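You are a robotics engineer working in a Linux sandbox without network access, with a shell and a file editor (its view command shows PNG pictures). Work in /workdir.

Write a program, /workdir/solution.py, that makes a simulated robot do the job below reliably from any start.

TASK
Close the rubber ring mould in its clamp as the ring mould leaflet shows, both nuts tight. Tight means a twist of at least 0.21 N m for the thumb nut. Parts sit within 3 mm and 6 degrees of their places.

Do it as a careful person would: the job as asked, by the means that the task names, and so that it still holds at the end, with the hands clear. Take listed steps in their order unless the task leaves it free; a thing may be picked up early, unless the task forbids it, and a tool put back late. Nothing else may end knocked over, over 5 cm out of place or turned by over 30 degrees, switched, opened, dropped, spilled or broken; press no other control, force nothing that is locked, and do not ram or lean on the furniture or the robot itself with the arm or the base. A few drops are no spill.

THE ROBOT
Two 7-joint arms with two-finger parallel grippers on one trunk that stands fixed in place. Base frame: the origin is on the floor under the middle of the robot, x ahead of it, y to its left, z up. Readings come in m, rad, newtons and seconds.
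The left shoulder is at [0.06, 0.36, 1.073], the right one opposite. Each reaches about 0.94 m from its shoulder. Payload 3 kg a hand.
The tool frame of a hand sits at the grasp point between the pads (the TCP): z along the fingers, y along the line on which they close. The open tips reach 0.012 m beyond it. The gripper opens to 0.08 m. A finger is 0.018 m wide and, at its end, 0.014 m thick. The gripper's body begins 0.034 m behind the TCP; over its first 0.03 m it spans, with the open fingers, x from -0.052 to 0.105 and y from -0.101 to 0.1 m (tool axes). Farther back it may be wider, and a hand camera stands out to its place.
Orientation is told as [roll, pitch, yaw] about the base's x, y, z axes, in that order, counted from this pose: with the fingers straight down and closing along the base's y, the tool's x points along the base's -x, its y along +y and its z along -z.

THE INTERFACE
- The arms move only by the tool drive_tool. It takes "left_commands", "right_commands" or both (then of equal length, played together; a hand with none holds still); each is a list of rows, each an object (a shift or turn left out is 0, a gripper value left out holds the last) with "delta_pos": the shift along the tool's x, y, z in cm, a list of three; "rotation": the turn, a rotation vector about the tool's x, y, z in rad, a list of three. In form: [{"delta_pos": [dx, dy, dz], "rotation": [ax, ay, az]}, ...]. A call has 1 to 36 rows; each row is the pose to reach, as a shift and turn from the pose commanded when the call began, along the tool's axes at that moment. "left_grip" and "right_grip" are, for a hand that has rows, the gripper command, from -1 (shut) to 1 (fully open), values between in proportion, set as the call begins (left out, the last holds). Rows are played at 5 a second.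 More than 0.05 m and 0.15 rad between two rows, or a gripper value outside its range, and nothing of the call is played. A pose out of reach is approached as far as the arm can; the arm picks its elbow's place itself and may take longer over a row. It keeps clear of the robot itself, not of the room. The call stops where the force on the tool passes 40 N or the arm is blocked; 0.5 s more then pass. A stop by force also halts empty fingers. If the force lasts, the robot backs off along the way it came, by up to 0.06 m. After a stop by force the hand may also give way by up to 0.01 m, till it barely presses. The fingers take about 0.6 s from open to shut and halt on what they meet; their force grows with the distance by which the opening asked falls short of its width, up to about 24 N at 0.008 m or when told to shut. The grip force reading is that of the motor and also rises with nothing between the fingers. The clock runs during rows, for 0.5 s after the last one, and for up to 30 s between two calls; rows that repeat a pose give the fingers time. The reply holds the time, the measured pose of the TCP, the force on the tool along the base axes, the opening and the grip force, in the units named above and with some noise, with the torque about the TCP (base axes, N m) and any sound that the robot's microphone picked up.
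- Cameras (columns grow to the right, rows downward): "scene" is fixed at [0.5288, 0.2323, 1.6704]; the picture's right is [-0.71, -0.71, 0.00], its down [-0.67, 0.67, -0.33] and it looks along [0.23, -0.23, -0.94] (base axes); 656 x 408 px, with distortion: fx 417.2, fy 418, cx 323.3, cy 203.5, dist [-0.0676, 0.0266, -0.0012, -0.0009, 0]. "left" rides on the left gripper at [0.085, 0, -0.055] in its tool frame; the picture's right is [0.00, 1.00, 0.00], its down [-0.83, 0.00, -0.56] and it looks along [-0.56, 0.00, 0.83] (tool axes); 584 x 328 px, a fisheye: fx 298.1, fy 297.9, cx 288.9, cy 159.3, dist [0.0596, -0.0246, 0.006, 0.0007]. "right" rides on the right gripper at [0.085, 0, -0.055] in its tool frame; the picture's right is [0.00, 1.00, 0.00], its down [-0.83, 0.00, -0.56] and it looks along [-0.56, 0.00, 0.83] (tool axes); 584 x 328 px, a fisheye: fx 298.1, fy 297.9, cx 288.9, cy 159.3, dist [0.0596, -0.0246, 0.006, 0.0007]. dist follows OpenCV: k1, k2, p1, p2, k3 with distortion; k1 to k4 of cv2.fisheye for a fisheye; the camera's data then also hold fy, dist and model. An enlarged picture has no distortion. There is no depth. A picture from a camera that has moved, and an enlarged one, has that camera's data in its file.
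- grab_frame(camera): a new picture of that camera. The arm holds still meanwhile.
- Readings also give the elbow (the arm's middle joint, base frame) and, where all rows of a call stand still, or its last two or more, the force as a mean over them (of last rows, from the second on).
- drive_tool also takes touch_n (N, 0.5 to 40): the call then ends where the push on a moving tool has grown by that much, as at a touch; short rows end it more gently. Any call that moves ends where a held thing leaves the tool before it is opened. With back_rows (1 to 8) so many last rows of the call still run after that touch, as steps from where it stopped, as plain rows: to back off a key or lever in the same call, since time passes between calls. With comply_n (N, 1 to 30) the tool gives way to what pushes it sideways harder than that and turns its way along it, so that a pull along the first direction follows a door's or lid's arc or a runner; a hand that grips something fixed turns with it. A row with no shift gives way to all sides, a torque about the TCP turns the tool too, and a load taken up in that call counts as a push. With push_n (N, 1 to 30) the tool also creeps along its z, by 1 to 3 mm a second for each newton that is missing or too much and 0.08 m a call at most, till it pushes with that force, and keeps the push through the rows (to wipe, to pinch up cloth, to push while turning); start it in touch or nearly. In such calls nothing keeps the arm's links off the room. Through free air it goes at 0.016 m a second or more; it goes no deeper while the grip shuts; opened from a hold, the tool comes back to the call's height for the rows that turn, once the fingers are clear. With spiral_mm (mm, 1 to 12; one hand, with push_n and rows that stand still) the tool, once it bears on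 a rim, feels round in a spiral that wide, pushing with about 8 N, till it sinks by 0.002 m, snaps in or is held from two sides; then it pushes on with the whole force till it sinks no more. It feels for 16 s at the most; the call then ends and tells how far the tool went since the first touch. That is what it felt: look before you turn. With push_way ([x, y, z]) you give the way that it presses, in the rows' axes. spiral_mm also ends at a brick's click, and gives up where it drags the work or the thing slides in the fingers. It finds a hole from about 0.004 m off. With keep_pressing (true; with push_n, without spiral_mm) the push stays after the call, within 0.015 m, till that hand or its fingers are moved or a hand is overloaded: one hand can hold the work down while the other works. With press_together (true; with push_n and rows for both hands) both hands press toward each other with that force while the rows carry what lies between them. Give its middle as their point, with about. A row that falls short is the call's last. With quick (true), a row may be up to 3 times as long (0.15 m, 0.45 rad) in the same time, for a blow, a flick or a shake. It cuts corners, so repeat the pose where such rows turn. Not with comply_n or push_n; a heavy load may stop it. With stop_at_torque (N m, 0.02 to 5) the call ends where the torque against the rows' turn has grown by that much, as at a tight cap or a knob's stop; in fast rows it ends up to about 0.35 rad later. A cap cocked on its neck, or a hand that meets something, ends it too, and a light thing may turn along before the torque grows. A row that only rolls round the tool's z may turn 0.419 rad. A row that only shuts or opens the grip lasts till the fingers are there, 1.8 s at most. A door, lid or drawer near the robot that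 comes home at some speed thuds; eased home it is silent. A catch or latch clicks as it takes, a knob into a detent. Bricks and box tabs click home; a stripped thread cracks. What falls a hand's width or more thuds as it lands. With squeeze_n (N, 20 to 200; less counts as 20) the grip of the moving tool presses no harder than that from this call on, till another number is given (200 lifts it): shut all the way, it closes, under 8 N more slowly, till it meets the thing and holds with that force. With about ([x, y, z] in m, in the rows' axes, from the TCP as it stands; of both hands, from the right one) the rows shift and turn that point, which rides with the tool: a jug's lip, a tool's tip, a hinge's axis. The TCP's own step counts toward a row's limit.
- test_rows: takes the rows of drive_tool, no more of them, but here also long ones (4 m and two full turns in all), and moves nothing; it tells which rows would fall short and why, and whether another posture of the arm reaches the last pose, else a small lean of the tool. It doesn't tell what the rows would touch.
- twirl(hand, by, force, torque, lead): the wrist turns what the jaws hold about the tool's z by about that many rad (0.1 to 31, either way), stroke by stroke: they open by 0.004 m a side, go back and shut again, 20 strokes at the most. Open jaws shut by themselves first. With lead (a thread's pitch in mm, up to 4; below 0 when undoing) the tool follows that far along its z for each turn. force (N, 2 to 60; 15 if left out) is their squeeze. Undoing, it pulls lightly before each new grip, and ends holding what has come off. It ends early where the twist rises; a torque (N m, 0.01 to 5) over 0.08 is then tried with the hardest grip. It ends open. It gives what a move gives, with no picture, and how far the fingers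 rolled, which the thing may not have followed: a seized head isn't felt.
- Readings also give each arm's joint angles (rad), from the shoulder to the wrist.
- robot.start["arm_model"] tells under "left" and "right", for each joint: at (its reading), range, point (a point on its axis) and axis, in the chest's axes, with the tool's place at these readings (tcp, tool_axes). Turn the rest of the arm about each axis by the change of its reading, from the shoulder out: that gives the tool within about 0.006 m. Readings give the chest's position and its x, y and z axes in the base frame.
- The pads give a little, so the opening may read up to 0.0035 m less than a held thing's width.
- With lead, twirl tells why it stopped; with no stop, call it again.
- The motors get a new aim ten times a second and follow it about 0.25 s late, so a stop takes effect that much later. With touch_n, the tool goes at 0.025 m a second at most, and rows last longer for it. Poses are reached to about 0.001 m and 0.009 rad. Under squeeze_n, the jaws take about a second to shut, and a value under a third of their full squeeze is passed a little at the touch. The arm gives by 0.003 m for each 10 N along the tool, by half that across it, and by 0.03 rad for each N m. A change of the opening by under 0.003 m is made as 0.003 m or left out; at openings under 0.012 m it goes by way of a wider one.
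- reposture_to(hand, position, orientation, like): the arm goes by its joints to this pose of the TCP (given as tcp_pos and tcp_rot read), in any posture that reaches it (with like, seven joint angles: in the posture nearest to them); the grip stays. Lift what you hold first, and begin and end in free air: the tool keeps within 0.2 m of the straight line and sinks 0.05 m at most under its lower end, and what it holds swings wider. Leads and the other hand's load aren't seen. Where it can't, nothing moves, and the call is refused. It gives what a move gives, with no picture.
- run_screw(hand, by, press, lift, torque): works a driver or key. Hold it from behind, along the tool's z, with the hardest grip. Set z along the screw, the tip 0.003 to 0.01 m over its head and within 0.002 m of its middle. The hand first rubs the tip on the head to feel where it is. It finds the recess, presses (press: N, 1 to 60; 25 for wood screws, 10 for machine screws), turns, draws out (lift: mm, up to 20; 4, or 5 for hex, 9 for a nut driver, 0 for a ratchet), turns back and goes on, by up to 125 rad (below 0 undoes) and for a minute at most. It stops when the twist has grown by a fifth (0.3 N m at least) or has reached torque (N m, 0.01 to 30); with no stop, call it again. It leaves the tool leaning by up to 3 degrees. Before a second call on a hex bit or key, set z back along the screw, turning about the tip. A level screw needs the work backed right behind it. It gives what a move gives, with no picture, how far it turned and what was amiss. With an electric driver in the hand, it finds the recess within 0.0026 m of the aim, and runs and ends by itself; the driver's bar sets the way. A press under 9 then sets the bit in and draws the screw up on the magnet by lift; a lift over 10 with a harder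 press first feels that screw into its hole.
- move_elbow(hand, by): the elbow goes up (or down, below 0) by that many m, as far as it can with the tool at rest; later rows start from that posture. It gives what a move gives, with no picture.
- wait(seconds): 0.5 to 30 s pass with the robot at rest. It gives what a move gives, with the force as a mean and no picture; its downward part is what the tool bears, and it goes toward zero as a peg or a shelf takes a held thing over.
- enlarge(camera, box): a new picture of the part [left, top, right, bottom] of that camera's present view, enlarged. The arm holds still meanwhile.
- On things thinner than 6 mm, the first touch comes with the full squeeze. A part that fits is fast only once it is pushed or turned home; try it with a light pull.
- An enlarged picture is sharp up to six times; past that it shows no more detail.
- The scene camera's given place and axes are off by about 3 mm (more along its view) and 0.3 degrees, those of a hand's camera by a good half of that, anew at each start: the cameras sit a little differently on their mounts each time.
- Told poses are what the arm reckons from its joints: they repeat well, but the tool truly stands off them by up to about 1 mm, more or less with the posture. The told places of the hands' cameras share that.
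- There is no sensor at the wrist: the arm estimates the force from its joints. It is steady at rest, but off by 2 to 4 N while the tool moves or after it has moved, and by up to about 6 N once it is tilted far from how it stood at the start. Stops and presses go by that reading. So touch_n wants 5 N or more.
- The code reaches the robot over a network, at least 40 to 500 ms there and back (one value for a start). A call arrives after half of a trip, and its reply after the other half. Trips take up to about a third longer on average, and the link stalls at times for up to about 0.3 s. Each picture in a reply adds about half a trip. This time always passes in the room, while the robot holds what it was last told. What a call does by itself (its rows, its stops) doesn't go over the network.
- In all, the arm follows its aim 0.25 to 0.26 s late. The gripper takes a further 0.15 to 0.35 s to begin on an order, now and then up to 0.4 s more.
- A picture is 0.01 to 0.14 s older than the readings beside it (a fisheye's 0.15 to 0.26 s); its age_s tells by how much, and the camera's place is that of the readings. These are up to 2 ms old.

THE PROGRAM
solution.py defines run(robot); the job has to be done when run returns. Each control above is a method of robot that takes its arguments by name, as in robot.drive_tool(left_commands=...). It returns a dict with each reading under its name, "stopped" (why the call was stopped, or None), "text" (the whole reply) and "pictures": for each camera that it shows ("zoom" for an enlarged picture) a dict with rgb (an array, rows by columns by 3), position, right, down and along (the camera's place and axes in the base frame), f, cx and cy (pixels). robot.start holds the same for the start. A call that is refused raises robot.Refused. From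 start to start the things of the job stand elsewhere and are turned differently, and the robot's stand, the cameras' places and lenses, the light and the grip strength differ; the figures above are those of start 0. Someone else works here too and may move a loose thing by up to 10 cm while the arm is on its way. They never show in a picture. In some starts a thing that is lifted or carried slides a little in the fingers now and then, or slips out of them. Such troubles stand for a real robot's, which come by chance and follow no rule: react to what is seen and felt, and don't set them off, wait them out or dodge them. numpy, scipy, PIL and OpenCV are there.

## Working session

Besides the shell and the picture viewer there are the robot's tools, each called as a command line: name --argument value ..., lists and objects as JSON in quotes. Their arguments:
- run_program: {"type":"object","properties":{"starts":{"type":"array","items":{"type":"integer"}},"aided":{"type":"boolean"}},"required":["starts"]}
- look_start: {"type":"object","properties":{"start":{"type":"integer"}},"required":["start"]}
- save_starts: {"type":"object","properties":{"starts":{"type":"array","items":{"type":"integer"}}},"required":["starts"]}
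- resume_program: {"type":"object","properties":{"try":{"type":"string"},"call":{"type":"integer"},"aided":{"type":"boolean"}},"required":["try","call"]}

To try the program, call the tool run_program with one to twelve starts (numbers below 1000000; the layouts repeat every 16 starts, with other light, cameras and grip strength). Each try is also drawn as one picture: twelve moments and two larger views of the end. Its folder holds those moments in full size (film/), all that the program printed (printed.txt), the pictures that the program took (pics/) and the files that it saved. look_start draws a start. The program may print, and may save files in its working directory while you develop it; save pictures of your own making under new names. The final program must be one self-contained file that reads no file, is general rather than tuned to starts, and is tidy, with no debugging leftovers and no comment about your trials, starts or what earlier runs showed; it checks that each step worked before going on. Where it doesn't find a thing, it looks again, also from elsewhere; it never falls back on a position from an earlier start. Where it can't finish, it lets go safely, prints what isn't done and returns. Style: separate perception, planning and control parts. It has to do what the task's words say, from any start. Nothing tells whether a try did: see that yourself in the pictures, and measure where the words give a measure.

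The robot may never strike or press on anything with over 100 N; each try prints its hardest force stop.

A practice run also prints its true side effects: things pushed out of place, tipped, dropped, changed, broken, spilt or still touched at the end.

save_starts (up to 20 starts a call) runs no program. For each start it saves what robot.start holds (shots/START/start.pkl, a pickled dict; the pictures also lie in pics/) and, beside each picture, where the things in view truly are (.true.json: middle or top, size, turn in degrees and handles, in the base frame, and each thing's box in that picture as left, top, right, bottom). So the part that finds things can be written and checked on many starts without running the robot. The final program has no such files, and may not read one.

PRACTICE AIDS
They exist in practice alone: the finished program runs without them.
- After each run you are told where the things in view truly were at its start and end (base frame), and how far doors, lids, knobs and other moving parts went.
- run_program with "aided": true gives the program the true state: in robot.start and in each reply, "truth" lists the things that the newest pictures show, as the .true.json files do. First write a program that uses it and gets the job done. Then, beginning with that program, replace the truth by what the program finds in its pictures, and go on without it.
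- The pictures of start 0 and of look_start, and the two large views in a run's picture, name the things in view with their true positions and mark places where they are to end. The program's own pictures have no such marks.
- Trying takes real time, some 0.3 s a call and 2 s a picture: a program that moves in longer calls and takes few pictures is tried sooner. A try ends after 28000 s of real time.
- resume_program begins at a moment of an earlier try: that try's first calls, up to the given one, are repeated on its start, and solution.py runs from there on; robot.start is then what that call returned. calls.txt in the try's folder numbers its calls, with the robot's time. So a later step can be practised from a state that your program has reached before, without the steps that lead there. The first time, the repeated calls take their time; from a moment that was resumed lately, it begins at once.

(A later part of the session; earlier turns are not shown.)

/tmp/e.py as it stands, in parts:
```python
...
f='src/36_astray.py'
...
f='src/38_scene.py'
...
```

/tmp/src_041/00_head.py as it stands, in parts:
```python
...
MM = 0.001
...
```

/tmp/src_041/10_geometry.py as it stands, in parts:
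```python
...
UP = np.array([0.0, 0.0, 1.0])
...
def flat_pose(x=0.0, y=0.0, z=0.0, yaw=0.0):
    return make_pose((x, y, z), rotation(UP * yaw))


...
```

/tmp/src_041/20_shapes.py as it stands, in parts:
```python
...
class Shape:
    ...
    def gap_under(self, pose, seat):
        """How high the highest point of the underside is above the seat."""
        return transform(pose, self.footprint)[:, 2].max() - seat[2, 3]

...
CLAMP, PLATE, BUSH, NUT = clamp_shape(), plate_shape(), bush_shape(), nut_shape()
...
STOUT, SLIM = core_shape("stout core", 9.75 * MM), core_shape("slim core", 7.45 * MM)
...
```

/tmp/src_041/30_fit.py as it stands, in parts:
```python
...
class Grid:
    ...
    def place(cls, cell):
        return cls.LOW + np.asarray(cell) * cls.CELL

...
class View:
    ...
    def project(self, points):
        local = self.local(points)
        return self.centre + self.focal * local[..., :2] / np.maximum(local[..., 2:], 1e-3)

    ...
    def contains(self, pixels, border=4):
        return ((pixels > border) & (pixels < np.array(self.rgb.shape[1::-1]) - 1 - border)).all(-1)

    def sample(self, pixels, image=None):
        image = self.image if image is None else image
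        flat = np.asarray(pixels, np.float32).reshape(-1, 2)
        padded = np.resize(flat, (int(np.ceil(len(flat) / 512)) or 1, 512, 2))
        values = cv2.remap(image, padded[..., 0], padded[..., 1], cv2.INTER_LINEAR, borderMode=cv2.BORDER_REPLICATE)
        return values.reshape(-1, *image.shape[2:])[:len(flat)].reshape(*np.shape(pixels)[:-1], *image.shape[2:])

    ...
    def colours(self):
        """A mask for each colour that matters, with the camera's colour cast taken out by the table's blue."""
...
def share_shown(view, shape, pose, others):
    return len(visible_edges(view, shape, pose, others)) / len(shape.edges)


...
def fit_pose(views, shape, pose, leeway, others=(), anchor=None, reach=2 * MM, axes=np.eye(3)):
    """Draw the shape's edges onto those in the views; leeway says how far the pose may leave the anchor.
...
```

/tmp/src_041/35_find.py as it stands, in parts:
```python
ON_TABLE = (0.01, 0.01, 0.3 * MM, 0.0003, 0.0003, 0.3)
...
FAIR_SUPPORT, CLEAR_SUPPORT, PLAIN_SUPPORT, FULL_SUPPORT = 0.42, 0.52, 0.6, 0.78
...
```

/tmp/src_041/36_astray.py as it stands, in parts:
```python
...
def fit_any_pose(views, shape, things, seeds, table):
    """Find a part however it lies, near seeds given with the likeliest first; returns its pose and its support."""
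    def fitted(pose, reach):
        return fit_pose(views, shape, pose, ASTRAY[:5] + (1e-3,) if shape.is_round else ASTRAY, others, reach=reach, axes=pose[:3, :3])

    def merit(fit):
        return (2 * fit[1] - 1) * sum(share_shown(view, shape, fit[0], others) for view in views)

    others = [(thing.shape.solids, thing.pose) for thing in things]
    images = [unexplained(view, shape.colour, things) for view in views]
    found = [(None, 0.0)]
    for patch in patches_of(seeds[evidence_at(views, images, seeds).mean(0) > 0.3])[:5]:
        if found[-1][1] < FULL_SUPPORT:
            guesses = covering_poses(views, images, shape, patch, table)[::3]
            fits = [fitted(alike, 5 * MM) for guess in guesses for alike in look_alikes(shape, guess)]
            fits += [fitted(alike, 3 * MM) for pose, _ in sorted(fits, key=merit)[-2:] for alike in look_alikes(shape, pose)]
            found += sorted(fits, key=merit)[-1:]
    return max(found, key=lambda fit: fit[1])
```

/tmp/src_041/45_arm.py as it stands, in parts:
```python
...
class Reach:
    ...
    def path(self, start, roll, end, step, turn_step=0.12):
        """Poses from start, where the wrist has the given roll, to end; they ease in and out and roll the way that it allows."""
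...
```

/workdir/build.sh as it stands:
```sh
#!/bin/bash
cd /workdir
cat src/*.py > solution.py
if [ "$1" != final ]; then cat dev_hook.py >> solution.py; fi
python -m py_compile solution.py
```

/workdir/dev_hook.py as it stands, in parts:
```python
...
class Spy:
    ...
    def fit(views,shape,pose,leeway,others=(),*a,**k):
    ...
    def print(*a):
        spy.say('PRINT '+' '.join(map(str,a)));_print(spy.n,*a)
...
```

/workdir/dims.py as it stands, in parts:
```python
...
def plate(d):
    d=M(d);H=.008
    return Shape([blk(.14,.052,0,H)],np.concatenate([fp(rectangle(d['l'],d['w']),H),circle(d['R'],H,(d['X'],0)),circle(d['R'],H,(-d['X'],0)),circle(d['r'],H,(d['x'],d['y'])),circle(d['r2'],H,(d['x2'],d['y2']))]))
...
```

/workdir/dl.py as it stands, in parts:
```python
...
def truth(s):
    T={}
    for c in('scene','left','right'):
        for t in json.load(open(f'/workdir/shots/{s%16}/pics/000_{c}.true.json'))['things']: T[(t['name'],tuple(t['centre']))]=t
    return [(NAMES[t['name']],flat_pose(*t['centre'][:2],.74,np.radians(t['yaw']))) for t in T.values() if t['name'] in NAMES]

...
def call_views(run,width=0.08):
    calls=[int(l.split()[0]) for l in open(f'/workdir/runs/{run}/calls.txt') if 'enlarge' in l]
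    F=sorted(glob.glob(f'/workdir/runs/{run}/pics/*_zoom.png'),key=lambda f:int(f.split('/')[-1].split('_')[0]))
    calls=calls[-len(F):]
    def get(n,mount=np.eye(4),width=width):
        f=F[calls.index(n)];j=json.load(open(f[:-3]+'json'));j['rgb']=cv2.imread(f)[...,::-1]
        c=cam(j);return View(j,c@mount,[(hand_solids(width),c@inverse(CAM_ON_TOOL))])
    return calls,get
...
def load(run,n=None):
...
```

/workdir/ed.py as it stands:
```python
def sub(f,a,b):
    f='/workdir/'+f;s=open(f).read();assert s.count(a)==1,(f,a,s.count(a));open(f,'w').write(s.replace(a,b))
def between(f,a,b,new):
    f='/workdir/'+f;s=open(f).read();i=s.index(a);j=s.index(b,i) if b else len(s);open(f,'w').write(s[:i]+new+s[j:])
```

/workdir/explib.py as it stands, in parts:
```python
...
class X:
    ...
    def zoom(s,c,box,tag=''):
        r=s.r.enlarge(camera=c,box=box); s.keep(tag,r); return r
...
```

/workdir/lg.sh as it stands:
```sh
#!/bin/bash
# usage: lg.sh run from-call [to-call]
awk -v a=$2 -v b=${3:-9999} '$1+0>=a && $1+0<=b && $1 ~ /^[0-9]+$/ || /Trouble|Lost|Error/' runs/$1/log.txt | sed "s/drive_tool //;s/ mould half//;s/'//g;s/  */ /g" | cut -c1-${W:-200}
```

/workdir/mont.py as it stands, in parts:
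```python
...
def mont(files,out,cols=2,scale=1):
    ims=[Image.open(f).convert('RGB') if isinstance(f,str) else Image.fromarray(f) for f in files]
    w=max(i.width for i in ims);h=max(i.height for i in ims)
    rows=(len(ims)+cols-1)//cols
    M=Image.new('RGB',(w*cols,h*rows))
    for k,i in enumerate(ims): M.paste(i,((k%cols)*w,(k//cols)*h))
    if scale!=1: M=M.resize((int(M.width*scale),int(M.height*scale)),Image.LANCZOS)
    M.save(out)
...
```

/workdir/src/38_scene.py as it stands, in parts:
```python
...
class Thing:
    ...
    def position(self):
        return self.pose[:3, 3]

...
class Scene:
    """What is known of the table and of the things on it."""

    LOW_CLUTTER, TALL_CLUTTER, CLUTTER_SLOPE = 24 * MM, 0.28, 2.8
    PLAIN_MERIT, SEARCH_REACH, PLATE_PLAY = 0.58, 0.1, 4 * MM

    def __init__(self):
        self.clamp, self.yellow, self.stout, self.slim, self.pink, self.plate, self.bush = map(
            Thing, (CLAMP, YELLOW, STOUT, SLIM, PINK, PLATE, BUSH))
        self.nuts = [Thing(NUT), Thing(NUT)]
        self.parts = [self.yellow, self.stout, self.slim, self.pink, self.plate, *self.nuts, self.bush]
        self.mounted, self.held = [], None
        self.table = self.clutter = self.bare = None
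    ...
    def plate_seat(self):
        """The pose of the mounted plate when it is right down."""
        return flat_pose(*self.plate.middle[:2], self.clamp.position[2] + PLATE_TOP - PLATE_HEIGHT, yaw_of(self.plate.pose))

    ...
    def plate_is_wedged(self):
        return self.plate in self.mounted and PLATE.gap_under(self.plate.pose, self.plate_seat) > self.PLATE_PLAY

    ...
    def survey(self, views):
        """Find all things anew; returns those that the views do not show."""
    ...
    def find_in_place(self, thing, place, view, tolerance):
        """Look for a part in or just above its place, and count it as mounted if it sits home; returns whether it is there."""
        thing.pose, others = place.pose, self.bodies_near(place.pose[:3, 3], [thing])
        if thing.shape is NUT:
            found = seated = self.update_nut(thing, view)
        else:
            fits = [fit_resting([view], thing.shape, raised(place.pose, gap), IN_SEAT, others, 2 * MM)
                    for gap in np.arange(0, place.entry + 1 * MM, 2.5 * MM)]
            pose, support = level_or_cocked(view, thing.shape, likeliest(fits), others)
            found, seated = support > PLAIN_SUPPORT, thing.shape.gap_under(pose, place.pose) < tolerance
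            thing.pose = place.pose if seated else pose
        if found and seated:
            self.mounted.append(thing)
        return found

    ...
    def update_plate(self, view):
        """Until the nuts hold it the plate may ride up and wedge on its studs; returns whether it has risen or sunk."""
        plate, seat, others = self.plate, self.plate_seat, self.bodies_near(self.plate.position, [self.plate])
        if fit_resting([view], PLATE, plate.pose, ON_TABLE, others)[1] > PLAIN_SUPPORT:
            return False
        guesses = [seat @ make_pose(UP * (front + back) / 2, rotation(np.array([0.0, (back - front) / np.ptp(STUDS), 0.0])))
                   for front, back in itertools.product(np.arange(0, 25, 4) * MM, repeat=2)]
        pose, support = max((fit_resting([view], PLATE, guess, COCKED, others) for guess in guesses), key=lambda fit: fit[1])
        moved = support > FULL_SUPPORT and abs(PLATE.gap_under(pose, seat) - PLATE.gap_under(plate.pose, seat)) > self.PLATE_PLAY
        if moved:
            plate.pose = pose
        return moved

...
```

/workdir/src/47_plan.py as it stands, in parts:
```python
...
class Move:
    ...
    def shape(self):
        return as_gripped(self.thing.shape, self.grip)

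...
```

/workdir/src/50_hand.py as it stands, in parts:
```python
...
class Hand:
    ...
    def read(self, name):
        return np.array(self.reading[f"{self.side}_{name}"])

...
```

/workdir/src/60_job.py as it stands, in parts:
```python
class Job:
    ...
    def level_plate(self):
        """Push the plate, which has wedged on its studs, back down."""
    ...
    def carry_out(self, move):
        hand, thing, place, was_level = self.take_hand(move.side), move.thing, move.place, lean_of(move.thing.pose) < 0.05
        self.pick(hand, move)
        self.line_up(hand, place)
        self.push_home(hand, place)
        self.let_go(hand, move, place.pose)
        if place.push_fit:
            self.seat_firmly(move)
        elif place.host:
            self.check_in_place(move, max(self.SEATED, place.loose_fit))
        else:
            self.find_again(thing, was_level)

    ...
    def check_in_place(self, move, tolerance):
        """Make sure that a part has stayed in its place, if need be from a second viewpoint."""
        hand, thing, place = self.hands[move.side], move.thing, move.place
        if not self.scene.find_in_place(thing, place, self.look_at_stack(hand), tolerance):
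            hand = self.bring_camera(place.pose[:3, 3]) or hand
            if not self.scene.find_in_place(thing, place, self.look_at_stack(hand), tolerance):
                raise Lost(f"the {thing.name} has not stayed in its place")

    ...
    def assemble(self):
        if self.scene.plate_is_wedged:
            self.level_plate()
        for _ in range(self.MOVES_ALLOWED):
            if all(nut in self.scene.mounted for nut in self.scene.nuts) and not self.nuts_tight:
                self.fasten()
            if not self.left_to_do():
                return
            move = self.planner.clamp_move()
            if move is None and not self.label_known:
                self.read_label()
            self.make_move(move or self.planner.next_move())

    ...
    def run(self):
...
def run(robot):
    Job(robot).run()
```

```bash
cd /workdir && sed -n 36,200p src/35_find.py; W=170 ./lg.sh 044_start106 0 30 | grep -E "survey|IDENT|ASTRAY"
```

```text
def hull_slice(views, masks, z):
    """The cells at height z that the views, bar one in five, show inside their masks; NaN where none looks."""
    layers = np.sort([view.from_above(mask, z) for view, mask in zip(views, masks)], 0)
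    return np.take_along_axis(layers, np.isfinite(layers).sum(0, keepdims=True) // 5, 0)[0]


def table_height(views):
    """Roughly the height at which the views agree best on where the table's top shows."""
    def discord(z):
        layers = [view.from_above(view.colours["table"], z) for view in views]
        shared = np.isfinite(layers).sum(0) > 1
        most, least = np.fmax.reduce(layers)[shared], np.fmin.reduce(layers)[shared]
        return (most - least).sum() / max(most.sum(), 1.0) if most.sum() > 2000 else 1.0

    rough = min(np.arange(0.56, 0.92, 0.02), key=discord)
    return min(rough + np.arange(-16, 17, 4) * MM, key=discord) - 4 * MM


def table_top(bare):
    """The map's cells that lie on the table: the smallest rectangle round all that is seen bare."""
    top = np.zeros(Grid.SHAPE, np.uint8)
    cells = np.argwhere(ndimage.binary_opening(bare, iterations=8))[:, ::-1].astype(np.int32)
    if len(cells):
        cv2.fillConvexPoly(top, cv2.boxPoints(cv2.minAreaRect(cells)).round().astype(np.int32), 1)
    return top > 0


def wide_parts(mask):
    """The parts of a map's mask that are wider than any part of the mould."""
    return Grid.depth_inside(Grid.depth_inside(mask) <= 0.06) < 0.06


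def peaks_of(scores, least, spacing):
    """The cells at which a map's scores peak, the highest first and one to a ridge."""
    ridges, count = ndimage.label((scores > least) & (scores > ndimage.maximum_filter(scores, int(spacing / Grid.CELL)) - 1e-4), np.ones((3, 3)))
    return sorted(ndimage.maximum_position(scores, ridges, range(1, count + 1)), key=lambda cell: -scores[cell])


def outline_template(shape, yaw):
    """Weights that add up the cells inside the outline and take off those in a band around it."""
    corners = shape.outline @ rotation(UP * yaw)[:2, :2].T
    half = int(np.abs(corners).max() / Grid.CELL) + 4
    inside = np.zeros((8 * (2 * half + 1),) * 2, np.uint8)
    cv2.fillConvexPoly(inside, np.rint(8 * (corners[:, ::-1] / Grid.CELL + half) + 3.5).astype(np.int32), 1)
    band = (cv2.distanceTransform(1 - inside, cv2.DIST_L2, 3) < 20) & (inside == 0)
    inside, band = (cv2.resize(part.astype(np.float32), None, fx=1 / 8, fy=1 / 8, interpolation=cv2.INTER_AREA)
                    for part in (inside, band))
    return inside / inside.sum() - band / band.sum()


def outline_matches(views, shape, table, allowed, colours):
    """Poses at which the shape's outline stands out in its colours, the best first, with their scores."""
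    shoulder = max(shape.waist, shape.height - 6 * MM)
    evidence = hull_slice(views, [np.any([view.colours[name] for name in colours], 0) for view in views], table + shoulder)
    if shape.waist < shape.height:
        evidence = np.fmin(evidence, hull_slice(views, [~view.colours["table"] for view in views], table + shape.waist))
    evidence = np.nan_to_num(evidence, nan=0.4)
    yaws = np.arange(0, np.pi, np.radians(5)) if shape.period >= np.pi else [0.0]
    best, best_yaw = np.zeros(Grid.SHAPE, np.float32), np.zeros(Grid.SHAPE, np.float32)
    for yaw in yaws:
        scores = cv2.filter2D(evidence, -1, outline_template(shape, yaw)) * allowed
        best_yaw[scores > best] = yaw
        best = np.maximum(best, scores)
    return [(flat_pose(*Grid.place(cell), table, best_yaw[cell]), float(best[cell])) for cell in peaks_of(best, 0.42, shape.width)[:8]]


def look_alike_turns(shape):
    """Turns that leave the outline as it is, or nearly, but not the part."""
    return {2 * np.pi: (0.0, np.pi), np.pi / 6: (0.0, np.pi / 12)}.get(shape.period, (0.0,))


def fit_any_way_round(view, shape, pose, others):
    fits = [fit_resting([view], shape, pose @ flat_pose(yaw=turn), ON_TABLE, others) for turn in look_alike_turns(shape)]
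    return max(fits, key=lambda fit: fit[1])


def fit_held(view, shape, pose, axes, others):
    """Where a held part is, which may have slid or tipped between the fingers; axes are the tool's."""
    fits = []
    for tip, slide in itertools.product((0.0, 0.15, -0.15), (0, 3, 6, -3, 9, 12)):
        guess = nudged(pose, np.concatenate([-UP * slide * MM, axes[:, 1] * tip]))
        fits.append(fit_pose([view], shape, guess, IN_FINGERS, others, reach=2.5 * MM, axes=axes))
        if fits[-1][1] > FULL_SUPPORT:
            break
    return likeliest(fits)


def fit_view_by_view(views, shape, pose, others):
    """The mean of the fits to each view alone, which bears cameras that disagree a little."""
    shown = [share_shown(view, shape, pose, others) for view in views]
    fits = [fit_resting([view], shape, pose, ON_TABLE, others) for view, share in zip(views, shown) if share > 0.6 * max(shown)]
    if not fits:
        return pose, 0.0
    weights = np.array([support for _, support in fits]) ** 3 + 1e-6
    step = np.average([pose_difference(fitted, pose) for fitted, _ in fits], 0, weights)
    return nudged(pose, step), float(np.mean([support for _, support in fits]))


def looks_hollow(views, top):
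    """Whether a brass part's top has a dark middle, as the bush's funnel has."""
    middle = top + np.concatenate([circle(radius * MM, 0, count=12)[:, :3] for radius in (1, 2.5, 4)])
    rim = top + circle(6.5 * MM, 0, count=24)[:, :3]
    ratios = [np.percentile(view.sample(view.project(middle))[:, 0], 15) / np.median(view.sample(view.project(rim))[:, 0] + 1)
              for view in views if view.clear_of(middle, ()).all()]
    return bool(ratios) and np.median(ratios) < 0.8


def brass_top_agrees(views, shape, pose):
    return not (shape.is_round and is_upright(pose)) or looks_hollow(views, transform(pose, UP * shape.height)) == (shape is BUSH)


def sightings(views, shape, table, allowed, others=(), colours=None):
    """Where the views show a part of this shape standing on the table: (merit, shape, pose), merit up to 1."""
    found = []
    for guess, score in outline_matches(views, shape, table, allowed, colours or [shape.colour]):
        fits = [fit_view_by_view(views, shape, guess @ flat_pose(yaw=turn), others) for turn in look_alike_turns(shape)]
        pose, support = max(fits, key=lambda fit: fit[1])
        if support > 0.45:
            found.append((support * np.sqrt(score) * (1 if brass_top_agrees(views, shape, pose) else 0.6), shape, pose))
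    return found


def brass_spots(views, table, allowed):
    """Places on the table at which something small looks like brass, the likeliest first."""
    def share_of_views(z):
        layers = np.array([view.from_above(view.colours["gold"], z) for view in views])
        return np.nansum(layers, 0) / np.maximum(np.isfinite(layers).sum(0), 1)

    disc = outline_template(SLIM, 0.0)
    scores = np.max([cv2.filter2D(share_of_views(table + z * MM).astype(np.float32), -1, disc) for z in (12, 22, 33)], 0) * allowed
    return [np.append(Grid.place(cell), table) for cell in peaks_of(scores, 0.25, 40 * MM)[:6]]


def silhouette_match(view, shape, pose, evidence):
    """Slide the part over the table to where its silhouette stands out best: (score, pose)."""
    def shrunk(image):
        return cv2.resize(image.astype(np.float32), None, fx=0.25, fy=0.25, interpolation=cv2.INTER_AREA)

    inside = shrunk(view.shadow_of([(shape.solids, pose)], 0.0))
    if inside.sum() < 9:
        return 0.0, pose
    reach = int(0.4 * np.sqrt(inside.sum())) | 1
    near = cv2.dilate(inside, cv2.getStructuringElement(cv2.MORPH_ELLIPSE, (reach + 2, reach + 2)))
    left, top, width, height = cv2.boundingRect((near > 0).astype(np.uint8))
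    template = (inside / inside.sum() - (near - inside) / (near - inside).sum())[top:top + height, left:left + width]
    _, score, _, corner = cv2.minMaxLoc(cv2.matchTemplate(shrunk(evidence), template, cv2.TM_CCORR))
    middle = corners_of((shape.solids, pose)).mean(0)
    pixel = view.project(middle) + 4 * (np.array(corner) - (left, top))
    return score, shifted(pose, view.on_level(pixel, middle[2]) - middle)


def close_sightings(view, shape, spot, others):
    """Fits of a brass part near the spot, standing and in each of its rests: (pose, support)."""
    evidence = (0.5 * view.colours["gold"] + 0.5 * ~view.colours["table"]) * (view.unblocked & ~view.shadow_of(others, 1.5 * MM))
    fits = []
    for rest in (np.eye(4), *shape.rests):
        yaws = ALL_YAWS if abs(rest[2, 2]) < 0.5 else (0.0,)
        matches = sorted((silhouette_match(view, shape, flat_pose(*spot, yaw) @ rest, evidence) for yaw in yaws), key=lambda match: -match[0])
        for _, guess in matches[:4]:
            score, guess = silhouette_match(view, shape, guess, evidence)
            if score > 0.3:
                fits.append(fit_resting([view], shape, guess, ON_TABLE, others))
    return fits


 11 20 survey -> []
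```

```bash
cd /workdir && export OMP_NUM_THREADS=1 && grep -n "def colours" -B1 -A26 src/30_fit.py; cat > /tmp/t1.py <<'E'
import sys; sys.path.insert(0,'/workdir')
from dl import *
sc,P,views=load('044_start106',74)
V=views(75,100);print(len(V))
pose=flat_pose(.478,-.055,.74);L=[]
for v in V:
    p=v.project(pose[:3,3][None]+UP*.011)[0]
    if not v.contains(p[None])[0]: continue
    x,y=p.astype(int);im=np.hstack([cv2.getRectSubPix(a,(60,60),tuple(p.astype(float))) for a in (v.rgb,np.dstack([v.colours['gold']]*3).astype(np.uint8)*255)])
    L.append(cv2.resize(im,None,fx=3,fy=3,interpolation=0)[...,::-1].copy());print(fit_pose([v],SLIM,pose,ON_TABLE)[1])
mont(L,'v/a.png',3,1)
E
python /tmp/t1.py
```

```text
101-    @cached_property
102:    def colours(self):
103-        """A mask for each colour that matters, with the camera's colour cast taken out by the table's blue."""
104-        def analysed(image):
105-            hue, saturation, value = np.moveaxis(cv2.cvtColor(image / 255, cv2.COLOR_RGB2HSV), -1, 0)
106-            return hue, saturation, value, (hue > 190) & (hue < 240) & (saturation > 0.22)
107-
108-        _, saturation, _, blue = analysed(self.image)
109-        plain = blue & (saturation > 0.3)
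110-        tint = np.median(self.image[plain], 0) if plain.mean() > 0.1 else self.TABLE_TINT
111-        gains = np.clip(self.TABLE_TINT * tint.mean() / tint, 0.85, 1.18).astype(np.float32)
112-        hue, saturation, value, blue = analysed(self.image * gains)
113-        light = np.median(value[blue]) if blue.mean() > 0.02 else 0.45
114-        return {"table": blue,
115-                "pink": ((hue > 315) | (hue < 10)) & (saturation > 0.17) & (saturation < 0.6),
116-                "gold": (hue > 12) & (hue < 80) & (saturation > 0.3),
117-                "steel": (saturation < 0.22) & (value > 0.7 * light),
118-                "black": (saturation < 0.26) & (value < 0.9 * light)}
119-
120-    def from_above(self, mask, z):
121-        """The mask laid onto the map's grid at height z, with NaN where the view shows nothing."""
122-        plane = np.array([[0, Grid.CELL, Grid.LOW[0] - self.eye[0]], [Grid.CELL, 0, Grid.LOW[1] - self.eye[1]],
123-                          [0, 0, z - self.eye[2]]])
124-        lens = np.array([[self.focal[0], 0, self.centre[0]], [0, self.focal[1], self.centre[1]], [0, 0, 1]])
125-        return cv2.warpPerspective(np.where(self.unblocked, mask, np.nan).astype(np.float32),
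126-                                   lens @ self.camera[:3, :3].T @ plane, Grid.SHAPE[::-1],
127-                                   flags=cv2.INTER_LINEAR | cv2.WARP_INVERSE_MAP, borderValue=np.nan)
128-
10
0.9509803652763367
0.7202796936035156
0.7227723002433777
0.5742574334144592
```

View /workdir/v/a.png

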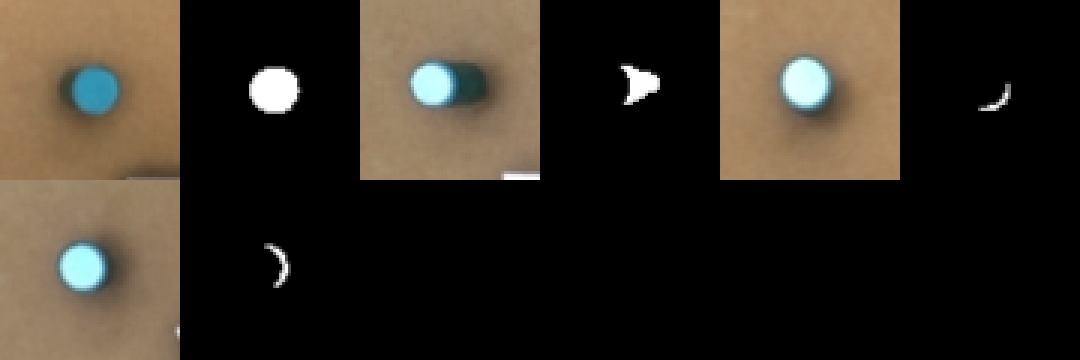

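```bash
cd /workdir && export OMP_NUM_THREADS=1 && sed -n 60,100p src/30_fit.py; cat > /tmp/t1.py <<'E'
import sys; sys.path.insert(0,'/workdir')
from dl import *
sc,P,views=load('044_start106',74)
V=views(0,11)+views(75,100)+views(309,319)
pose=flat_pose(.478,-.055,.74)
for v in V:
    p=v.project(pose[:3,3][None]+UP*.022)
    if not v.contains(p)[0]: continue
    hsv=cv2.cvtColor(v.image/255,cv2.COLOR_RGB2HSV);blue=(hsv[...,0]>190)&(hsv[...,0]<240)&(hsv[...,1]>.3)
    tint=np.median(v.image[blue],0);g=np.clip(v.TABLE_TINT*tint.mean()/tint,.85,1.18).astype(np.float32)
    c=v.sample(p);print(c,g,cv2.cvtColor((c*g/255)[None].astype(np.float32),cv2.COLOR_RGB2HSV),tint)
E
python /tmp/t1.py
```

```text
        slopes = (np.asarray(pixels) - self.centre) / self.focal
        rays = np.concatenate([slopes, np.ones_like(slopes[..., :1])], -1) @ self.camera[:3, :3].T
        return self.eye + rays * (z - self.eye[2]) / np.minimum(rays[..., 2:], -1e-3)

    def contains(self, pixels, border=4):
        return ((pixels > border) & (pixels < np.array(self.rgb.shape[1::-1]) - 1 - border)).all(-1)

    def sample(self, pixels, image=None):
        image = self.image if image is None else image
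        flat = np.asarray(pixels, np.float32).reshape(-1, 2)
        padded = np.resize(flat, (int(np.ceil(len(flat) / 512)) or 1, 512, 2))
        values = cv2.remap(image, padded[..., 0], padded[..., 1], cv2.INTER_LINEAR, borderMode=cv2.BORDER_REPLICATE)
        return values.reshape(-1, *image.shape[2:])[:len(flat)].reshape(*np.shape(pixels)[:-1], *image.shape[2:])

    def hidden(self, points, things, margin):
        hidden = np.zeros(len(points), bool)
        for solids, pose in things:
            back = inverse(pose)
            eye, local = transform(back, self.eye), transform(back, points)
            for solid in solids:
                hidden |= solid.hides(eye, local, margin)
        return hidden

    def clear_of(self, points, others):
        """Which points are in the picture, with neither the hand nor another thing before them."""
        return self.contains(self.project(points)) & ~self.hidden(points, list(others) + self.blockers, 0.8 * MM)

    def shadow_of(self, things, margin):
        """The pixels that the things cover."""
        mask = np.zeros(self.rgb.shape[:2], np.uint8)
        for solids, pose in things:
            for solid in solids:
                points = transform(pose, solid.grown(margin).skin(30 * MM))
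                if self.local(points)[:, 2].min() > 0.02:
                    cv2.fillConvexPoly(mask, cv2.convexHull(self.project(points).round().astype(np.int32)), 1)
        return mask > 0

    @cached_property
    def unblocked(self):
        return ~self.shadow_of(self.blockers, 2 * MM)

[[164.51 136.8   42.68]] [1.04 0.99 0.99] [[[43.42  0.75  0.67]]] [ 80.64 117.66 151.47]
[[253.58 252.66 195.05]] [0.96 0.99 1.04] [[[68.37  0.19  0.98]]] [ 84.43 113.73 138.79]
[[175.73 146.5   47.05]] [1.04 0.99 0.99] [[[43.64  0.75  0.72]]] [ 86.8  126.15 162.38]
[[254.73 254.79 198.44]] [0.96 0.99 1.04] [[[70.18  0.18  0.99]]] [ 85.7  115.34 140.83]
[[254.22 253.71 221.26]] [1.03 0.99 0.99] [[[45.63  0.17  1.03]]] [ 83.32 120.29 154.71]
[[254.43 252.59 177.39]] [0.95 0.99 1.04] [[[66.66  0.26  0.98]]] [ 85.54 114.5  139.75]
[[216.38 181.95  61.15]] [1.04 0.99 0.99] [[[43.89  0.73  0.88]]] [ 78.3  113.77 146.16]
[[173.83 142.92  45.27]] [1.04 0.99 0.99] [[[42.62  0.75  0.71]]] [ 86.22 125.96 162.09]
[[205.21 173.86  59.19]] [1.04 0.99 0.99] [[[44.07  0.73  0.84]]] [ 82.33 120.03 154.35]
[[173.91 143.44  45.55]] [1.03 0.99 0.99] [[[43.21  0.75  0.71]]] [ 80.02 115.99 148.73]
[[245.05 244.21 132.67]] [0.99 0.99 1.02] [[[60.3   0.44  0.95]]] [ 84.63 116.88 145.88]
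```

```bash
cd /workdir && export OMP_NUM_THREADS=1 && cat > /tmp/sr.py <<'E'
import sys,re; sys.path.insert(0,'/workdir')
from dl import *
import multiprocessing as mp
def g(run):
    calls,get=call_views(run)
    if not calls or calls[0]>5: return run,None
    V=[get(c) for c in calls[:4]];sc=Scene();miss=sc.survey(V);T=truth(int(run.split('start')[1]))
    out=[t.name for t in miss]
    for t in [sc.clamp]+sc.parts:
        c=[np.linalg.norm(p[:2,3]-t.position[:2]) for s,p in T if s is t.shape and t.pose is not None]
        if c and min(c)>.008: out.append((t.name,round(min(c)*1e3)))
    return run,out
R=[f.split('/')[1] for f in sorted(glob.glob('runs/0[3-9]*/pics')) if len(glob.glob(f+'/*zoom.png'))>10]
with mp.Pool(2) as p: R=[r for r in p.map(g,R,1) if r[1] is not None]
print(len(R),[r for r in R if r[1]])
E
time python /tmp/sr.py
python - <<'E'
import sys; sys.path.insert(0,'/workdir')
from ed import *
sub('src/30_fit.py','''"gold": (hue > 12) & (hue < 80) & (saturation > 0.3),''','''"gold": (hue > 12) & (hue < 80) & (saturation > np.where(value > self.GLARE, 0.1, 0.3)),''')
s=open('/workdir/src/30_fit.py').read();import re;print(re.findall(r'    TABLE_TINT.*',s))
E

```

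```text
26 [('044_start106', [('slim core', 360)])]
['    TABLE_TINT = np.array([0.72, 1.0, 1.28])']
real	1m27.342s
user	2m50.218s
sys	0m2.337s
```

```bash
cd /workdir && export OMP_NUM_THREADS=1 && python - <<'E'
import sys; sys.path.insert(0,'/workdir')
from ed import *
sub('src/30_fit.py','''    TABLE_TINT = np.array([0.72, 1.0, 1.28])''','''    TABLE_TINT, GLARE = np.array([0.72, 1.0, 1.28]), 0.93''')
sub('src/36_astray.py','''    def merit(fit):
        return (2 * fit[1] - 1) * sum(share_shown(view, shape, fit[0], others) for view in views)
''','''    def shown(fit):
        return np.mean([share_shown(view, shape, fit[0], others) for view in views])

    def merit(fit):
        return (2 * fit[1] - 1) * shown(fit)
''')
sub('src/36_astray.py','''            found += sorted(fits, key=merit)[-1:]''','''            found += [fit for fit in sorted(fits, key=merit)[-1:] if shown(fit) > 0.2]''')
sub('src/38_scene.py','''            found, seated = support > PLAIN_SUPPORT, thing.shape.gap_under(pose, place.pose) < tolerance
            thing.pose = place.pose if seated else pose''','''            gap = thing.shape.gap_under(pose, place.pose)
            found, seated = support > PLAIN_SUPPORT, gap < max(tolerance, place.loose_fit)
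            thing.pose = place.pose if gap < tolerance else pose''')
sub('src/60_job.py','self.check_in_place(move, max(self.SEATED, place.loose_fit))','self.check_in_place(move, self.SEATED)')
sub('src/60_job.py','''        if self.scene.plate_is_wedged:
            self.level_plate()
        for _ in range(self.MOVES_ALLOWED):
''','''        for _ in range(self.MOVES_ALLOWED):
            if self.scene.plate_is_wedged:
                self.level_plate()
''')
sub('src/38_scene.py','PLATE_PLAY = 0.58, 0.1, 4 * MM','PLATE_PLAY = 0.58, 0.1, 2.8 * MM')
E
time python /tmp/sr.py; python /tmp/ar.py
```

```text
26 []
72
('038_start82', 203, 'slim core', 'False', 'notfound', np.float64(0.138))
('038_start83', 341, 'pressure plate', 'True', np.float64(120.7), 0, 0)
('038_start83', 461, 'thumb nut', 'True', np.float64(19.1), 180, 0)
('039_start82', 663, 'sprue bush', 'True', 'notfound', np.float64(0.355))
('039_start90', 136, 'stout core', 'False', 'notfound', np.float64(0.001))
('039_start90', 199, 'slim core', 'False', 'notfound', np.float64(0.369))
('039_start91', 235, 'slim core', 'False', 'notfound', np.float64(0.295))
('039_start91', 325, 'thumb nut', 'False', 'notfound', np.float64(0.004))
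('039_start92', 374, 'sprue bush', 'False', 'notfound', np.float64(0.343))
real	1m40.854s
user	3m16.715s
sys	0m2.758s
```

```bash
cd /workdir && export OMP_NUM_THREADS=1 && python - <<'E'
import sys; sys.path.insert(0,'/workdir')
from ed import *
sub('src/38_scene.py','PLATE_PLAY = 0.58, 0.1, 2.8 * MM','PLATE_PLAY = 0.58, 0.1, 2.6 * MM')
sub('src/38_scene.py','PLATE.gap_under(self.plate.pose, self.plate_seat) > self.PLATE_PLAY','self.plate.position[2] - self.plate_seat[2, 3] > self.PLATE_PLAY')
sub('src/38_scene.py','abs(PLATE.gap_under(pose, seat) - PLATE.gap_under(plate.pose, seat)) > self.PLATE_PLAY','abs(pose[2, 3] - plate.position[2]) > self.PLATE_PLAY')
E
./build.sh; cp -r src /tmp/src_045; rm -rf runs/03[89]*/pics.none; df -h /workdir | tail -1
```

```text
/dev/vda        252G  4.3G   77G   6% /
```

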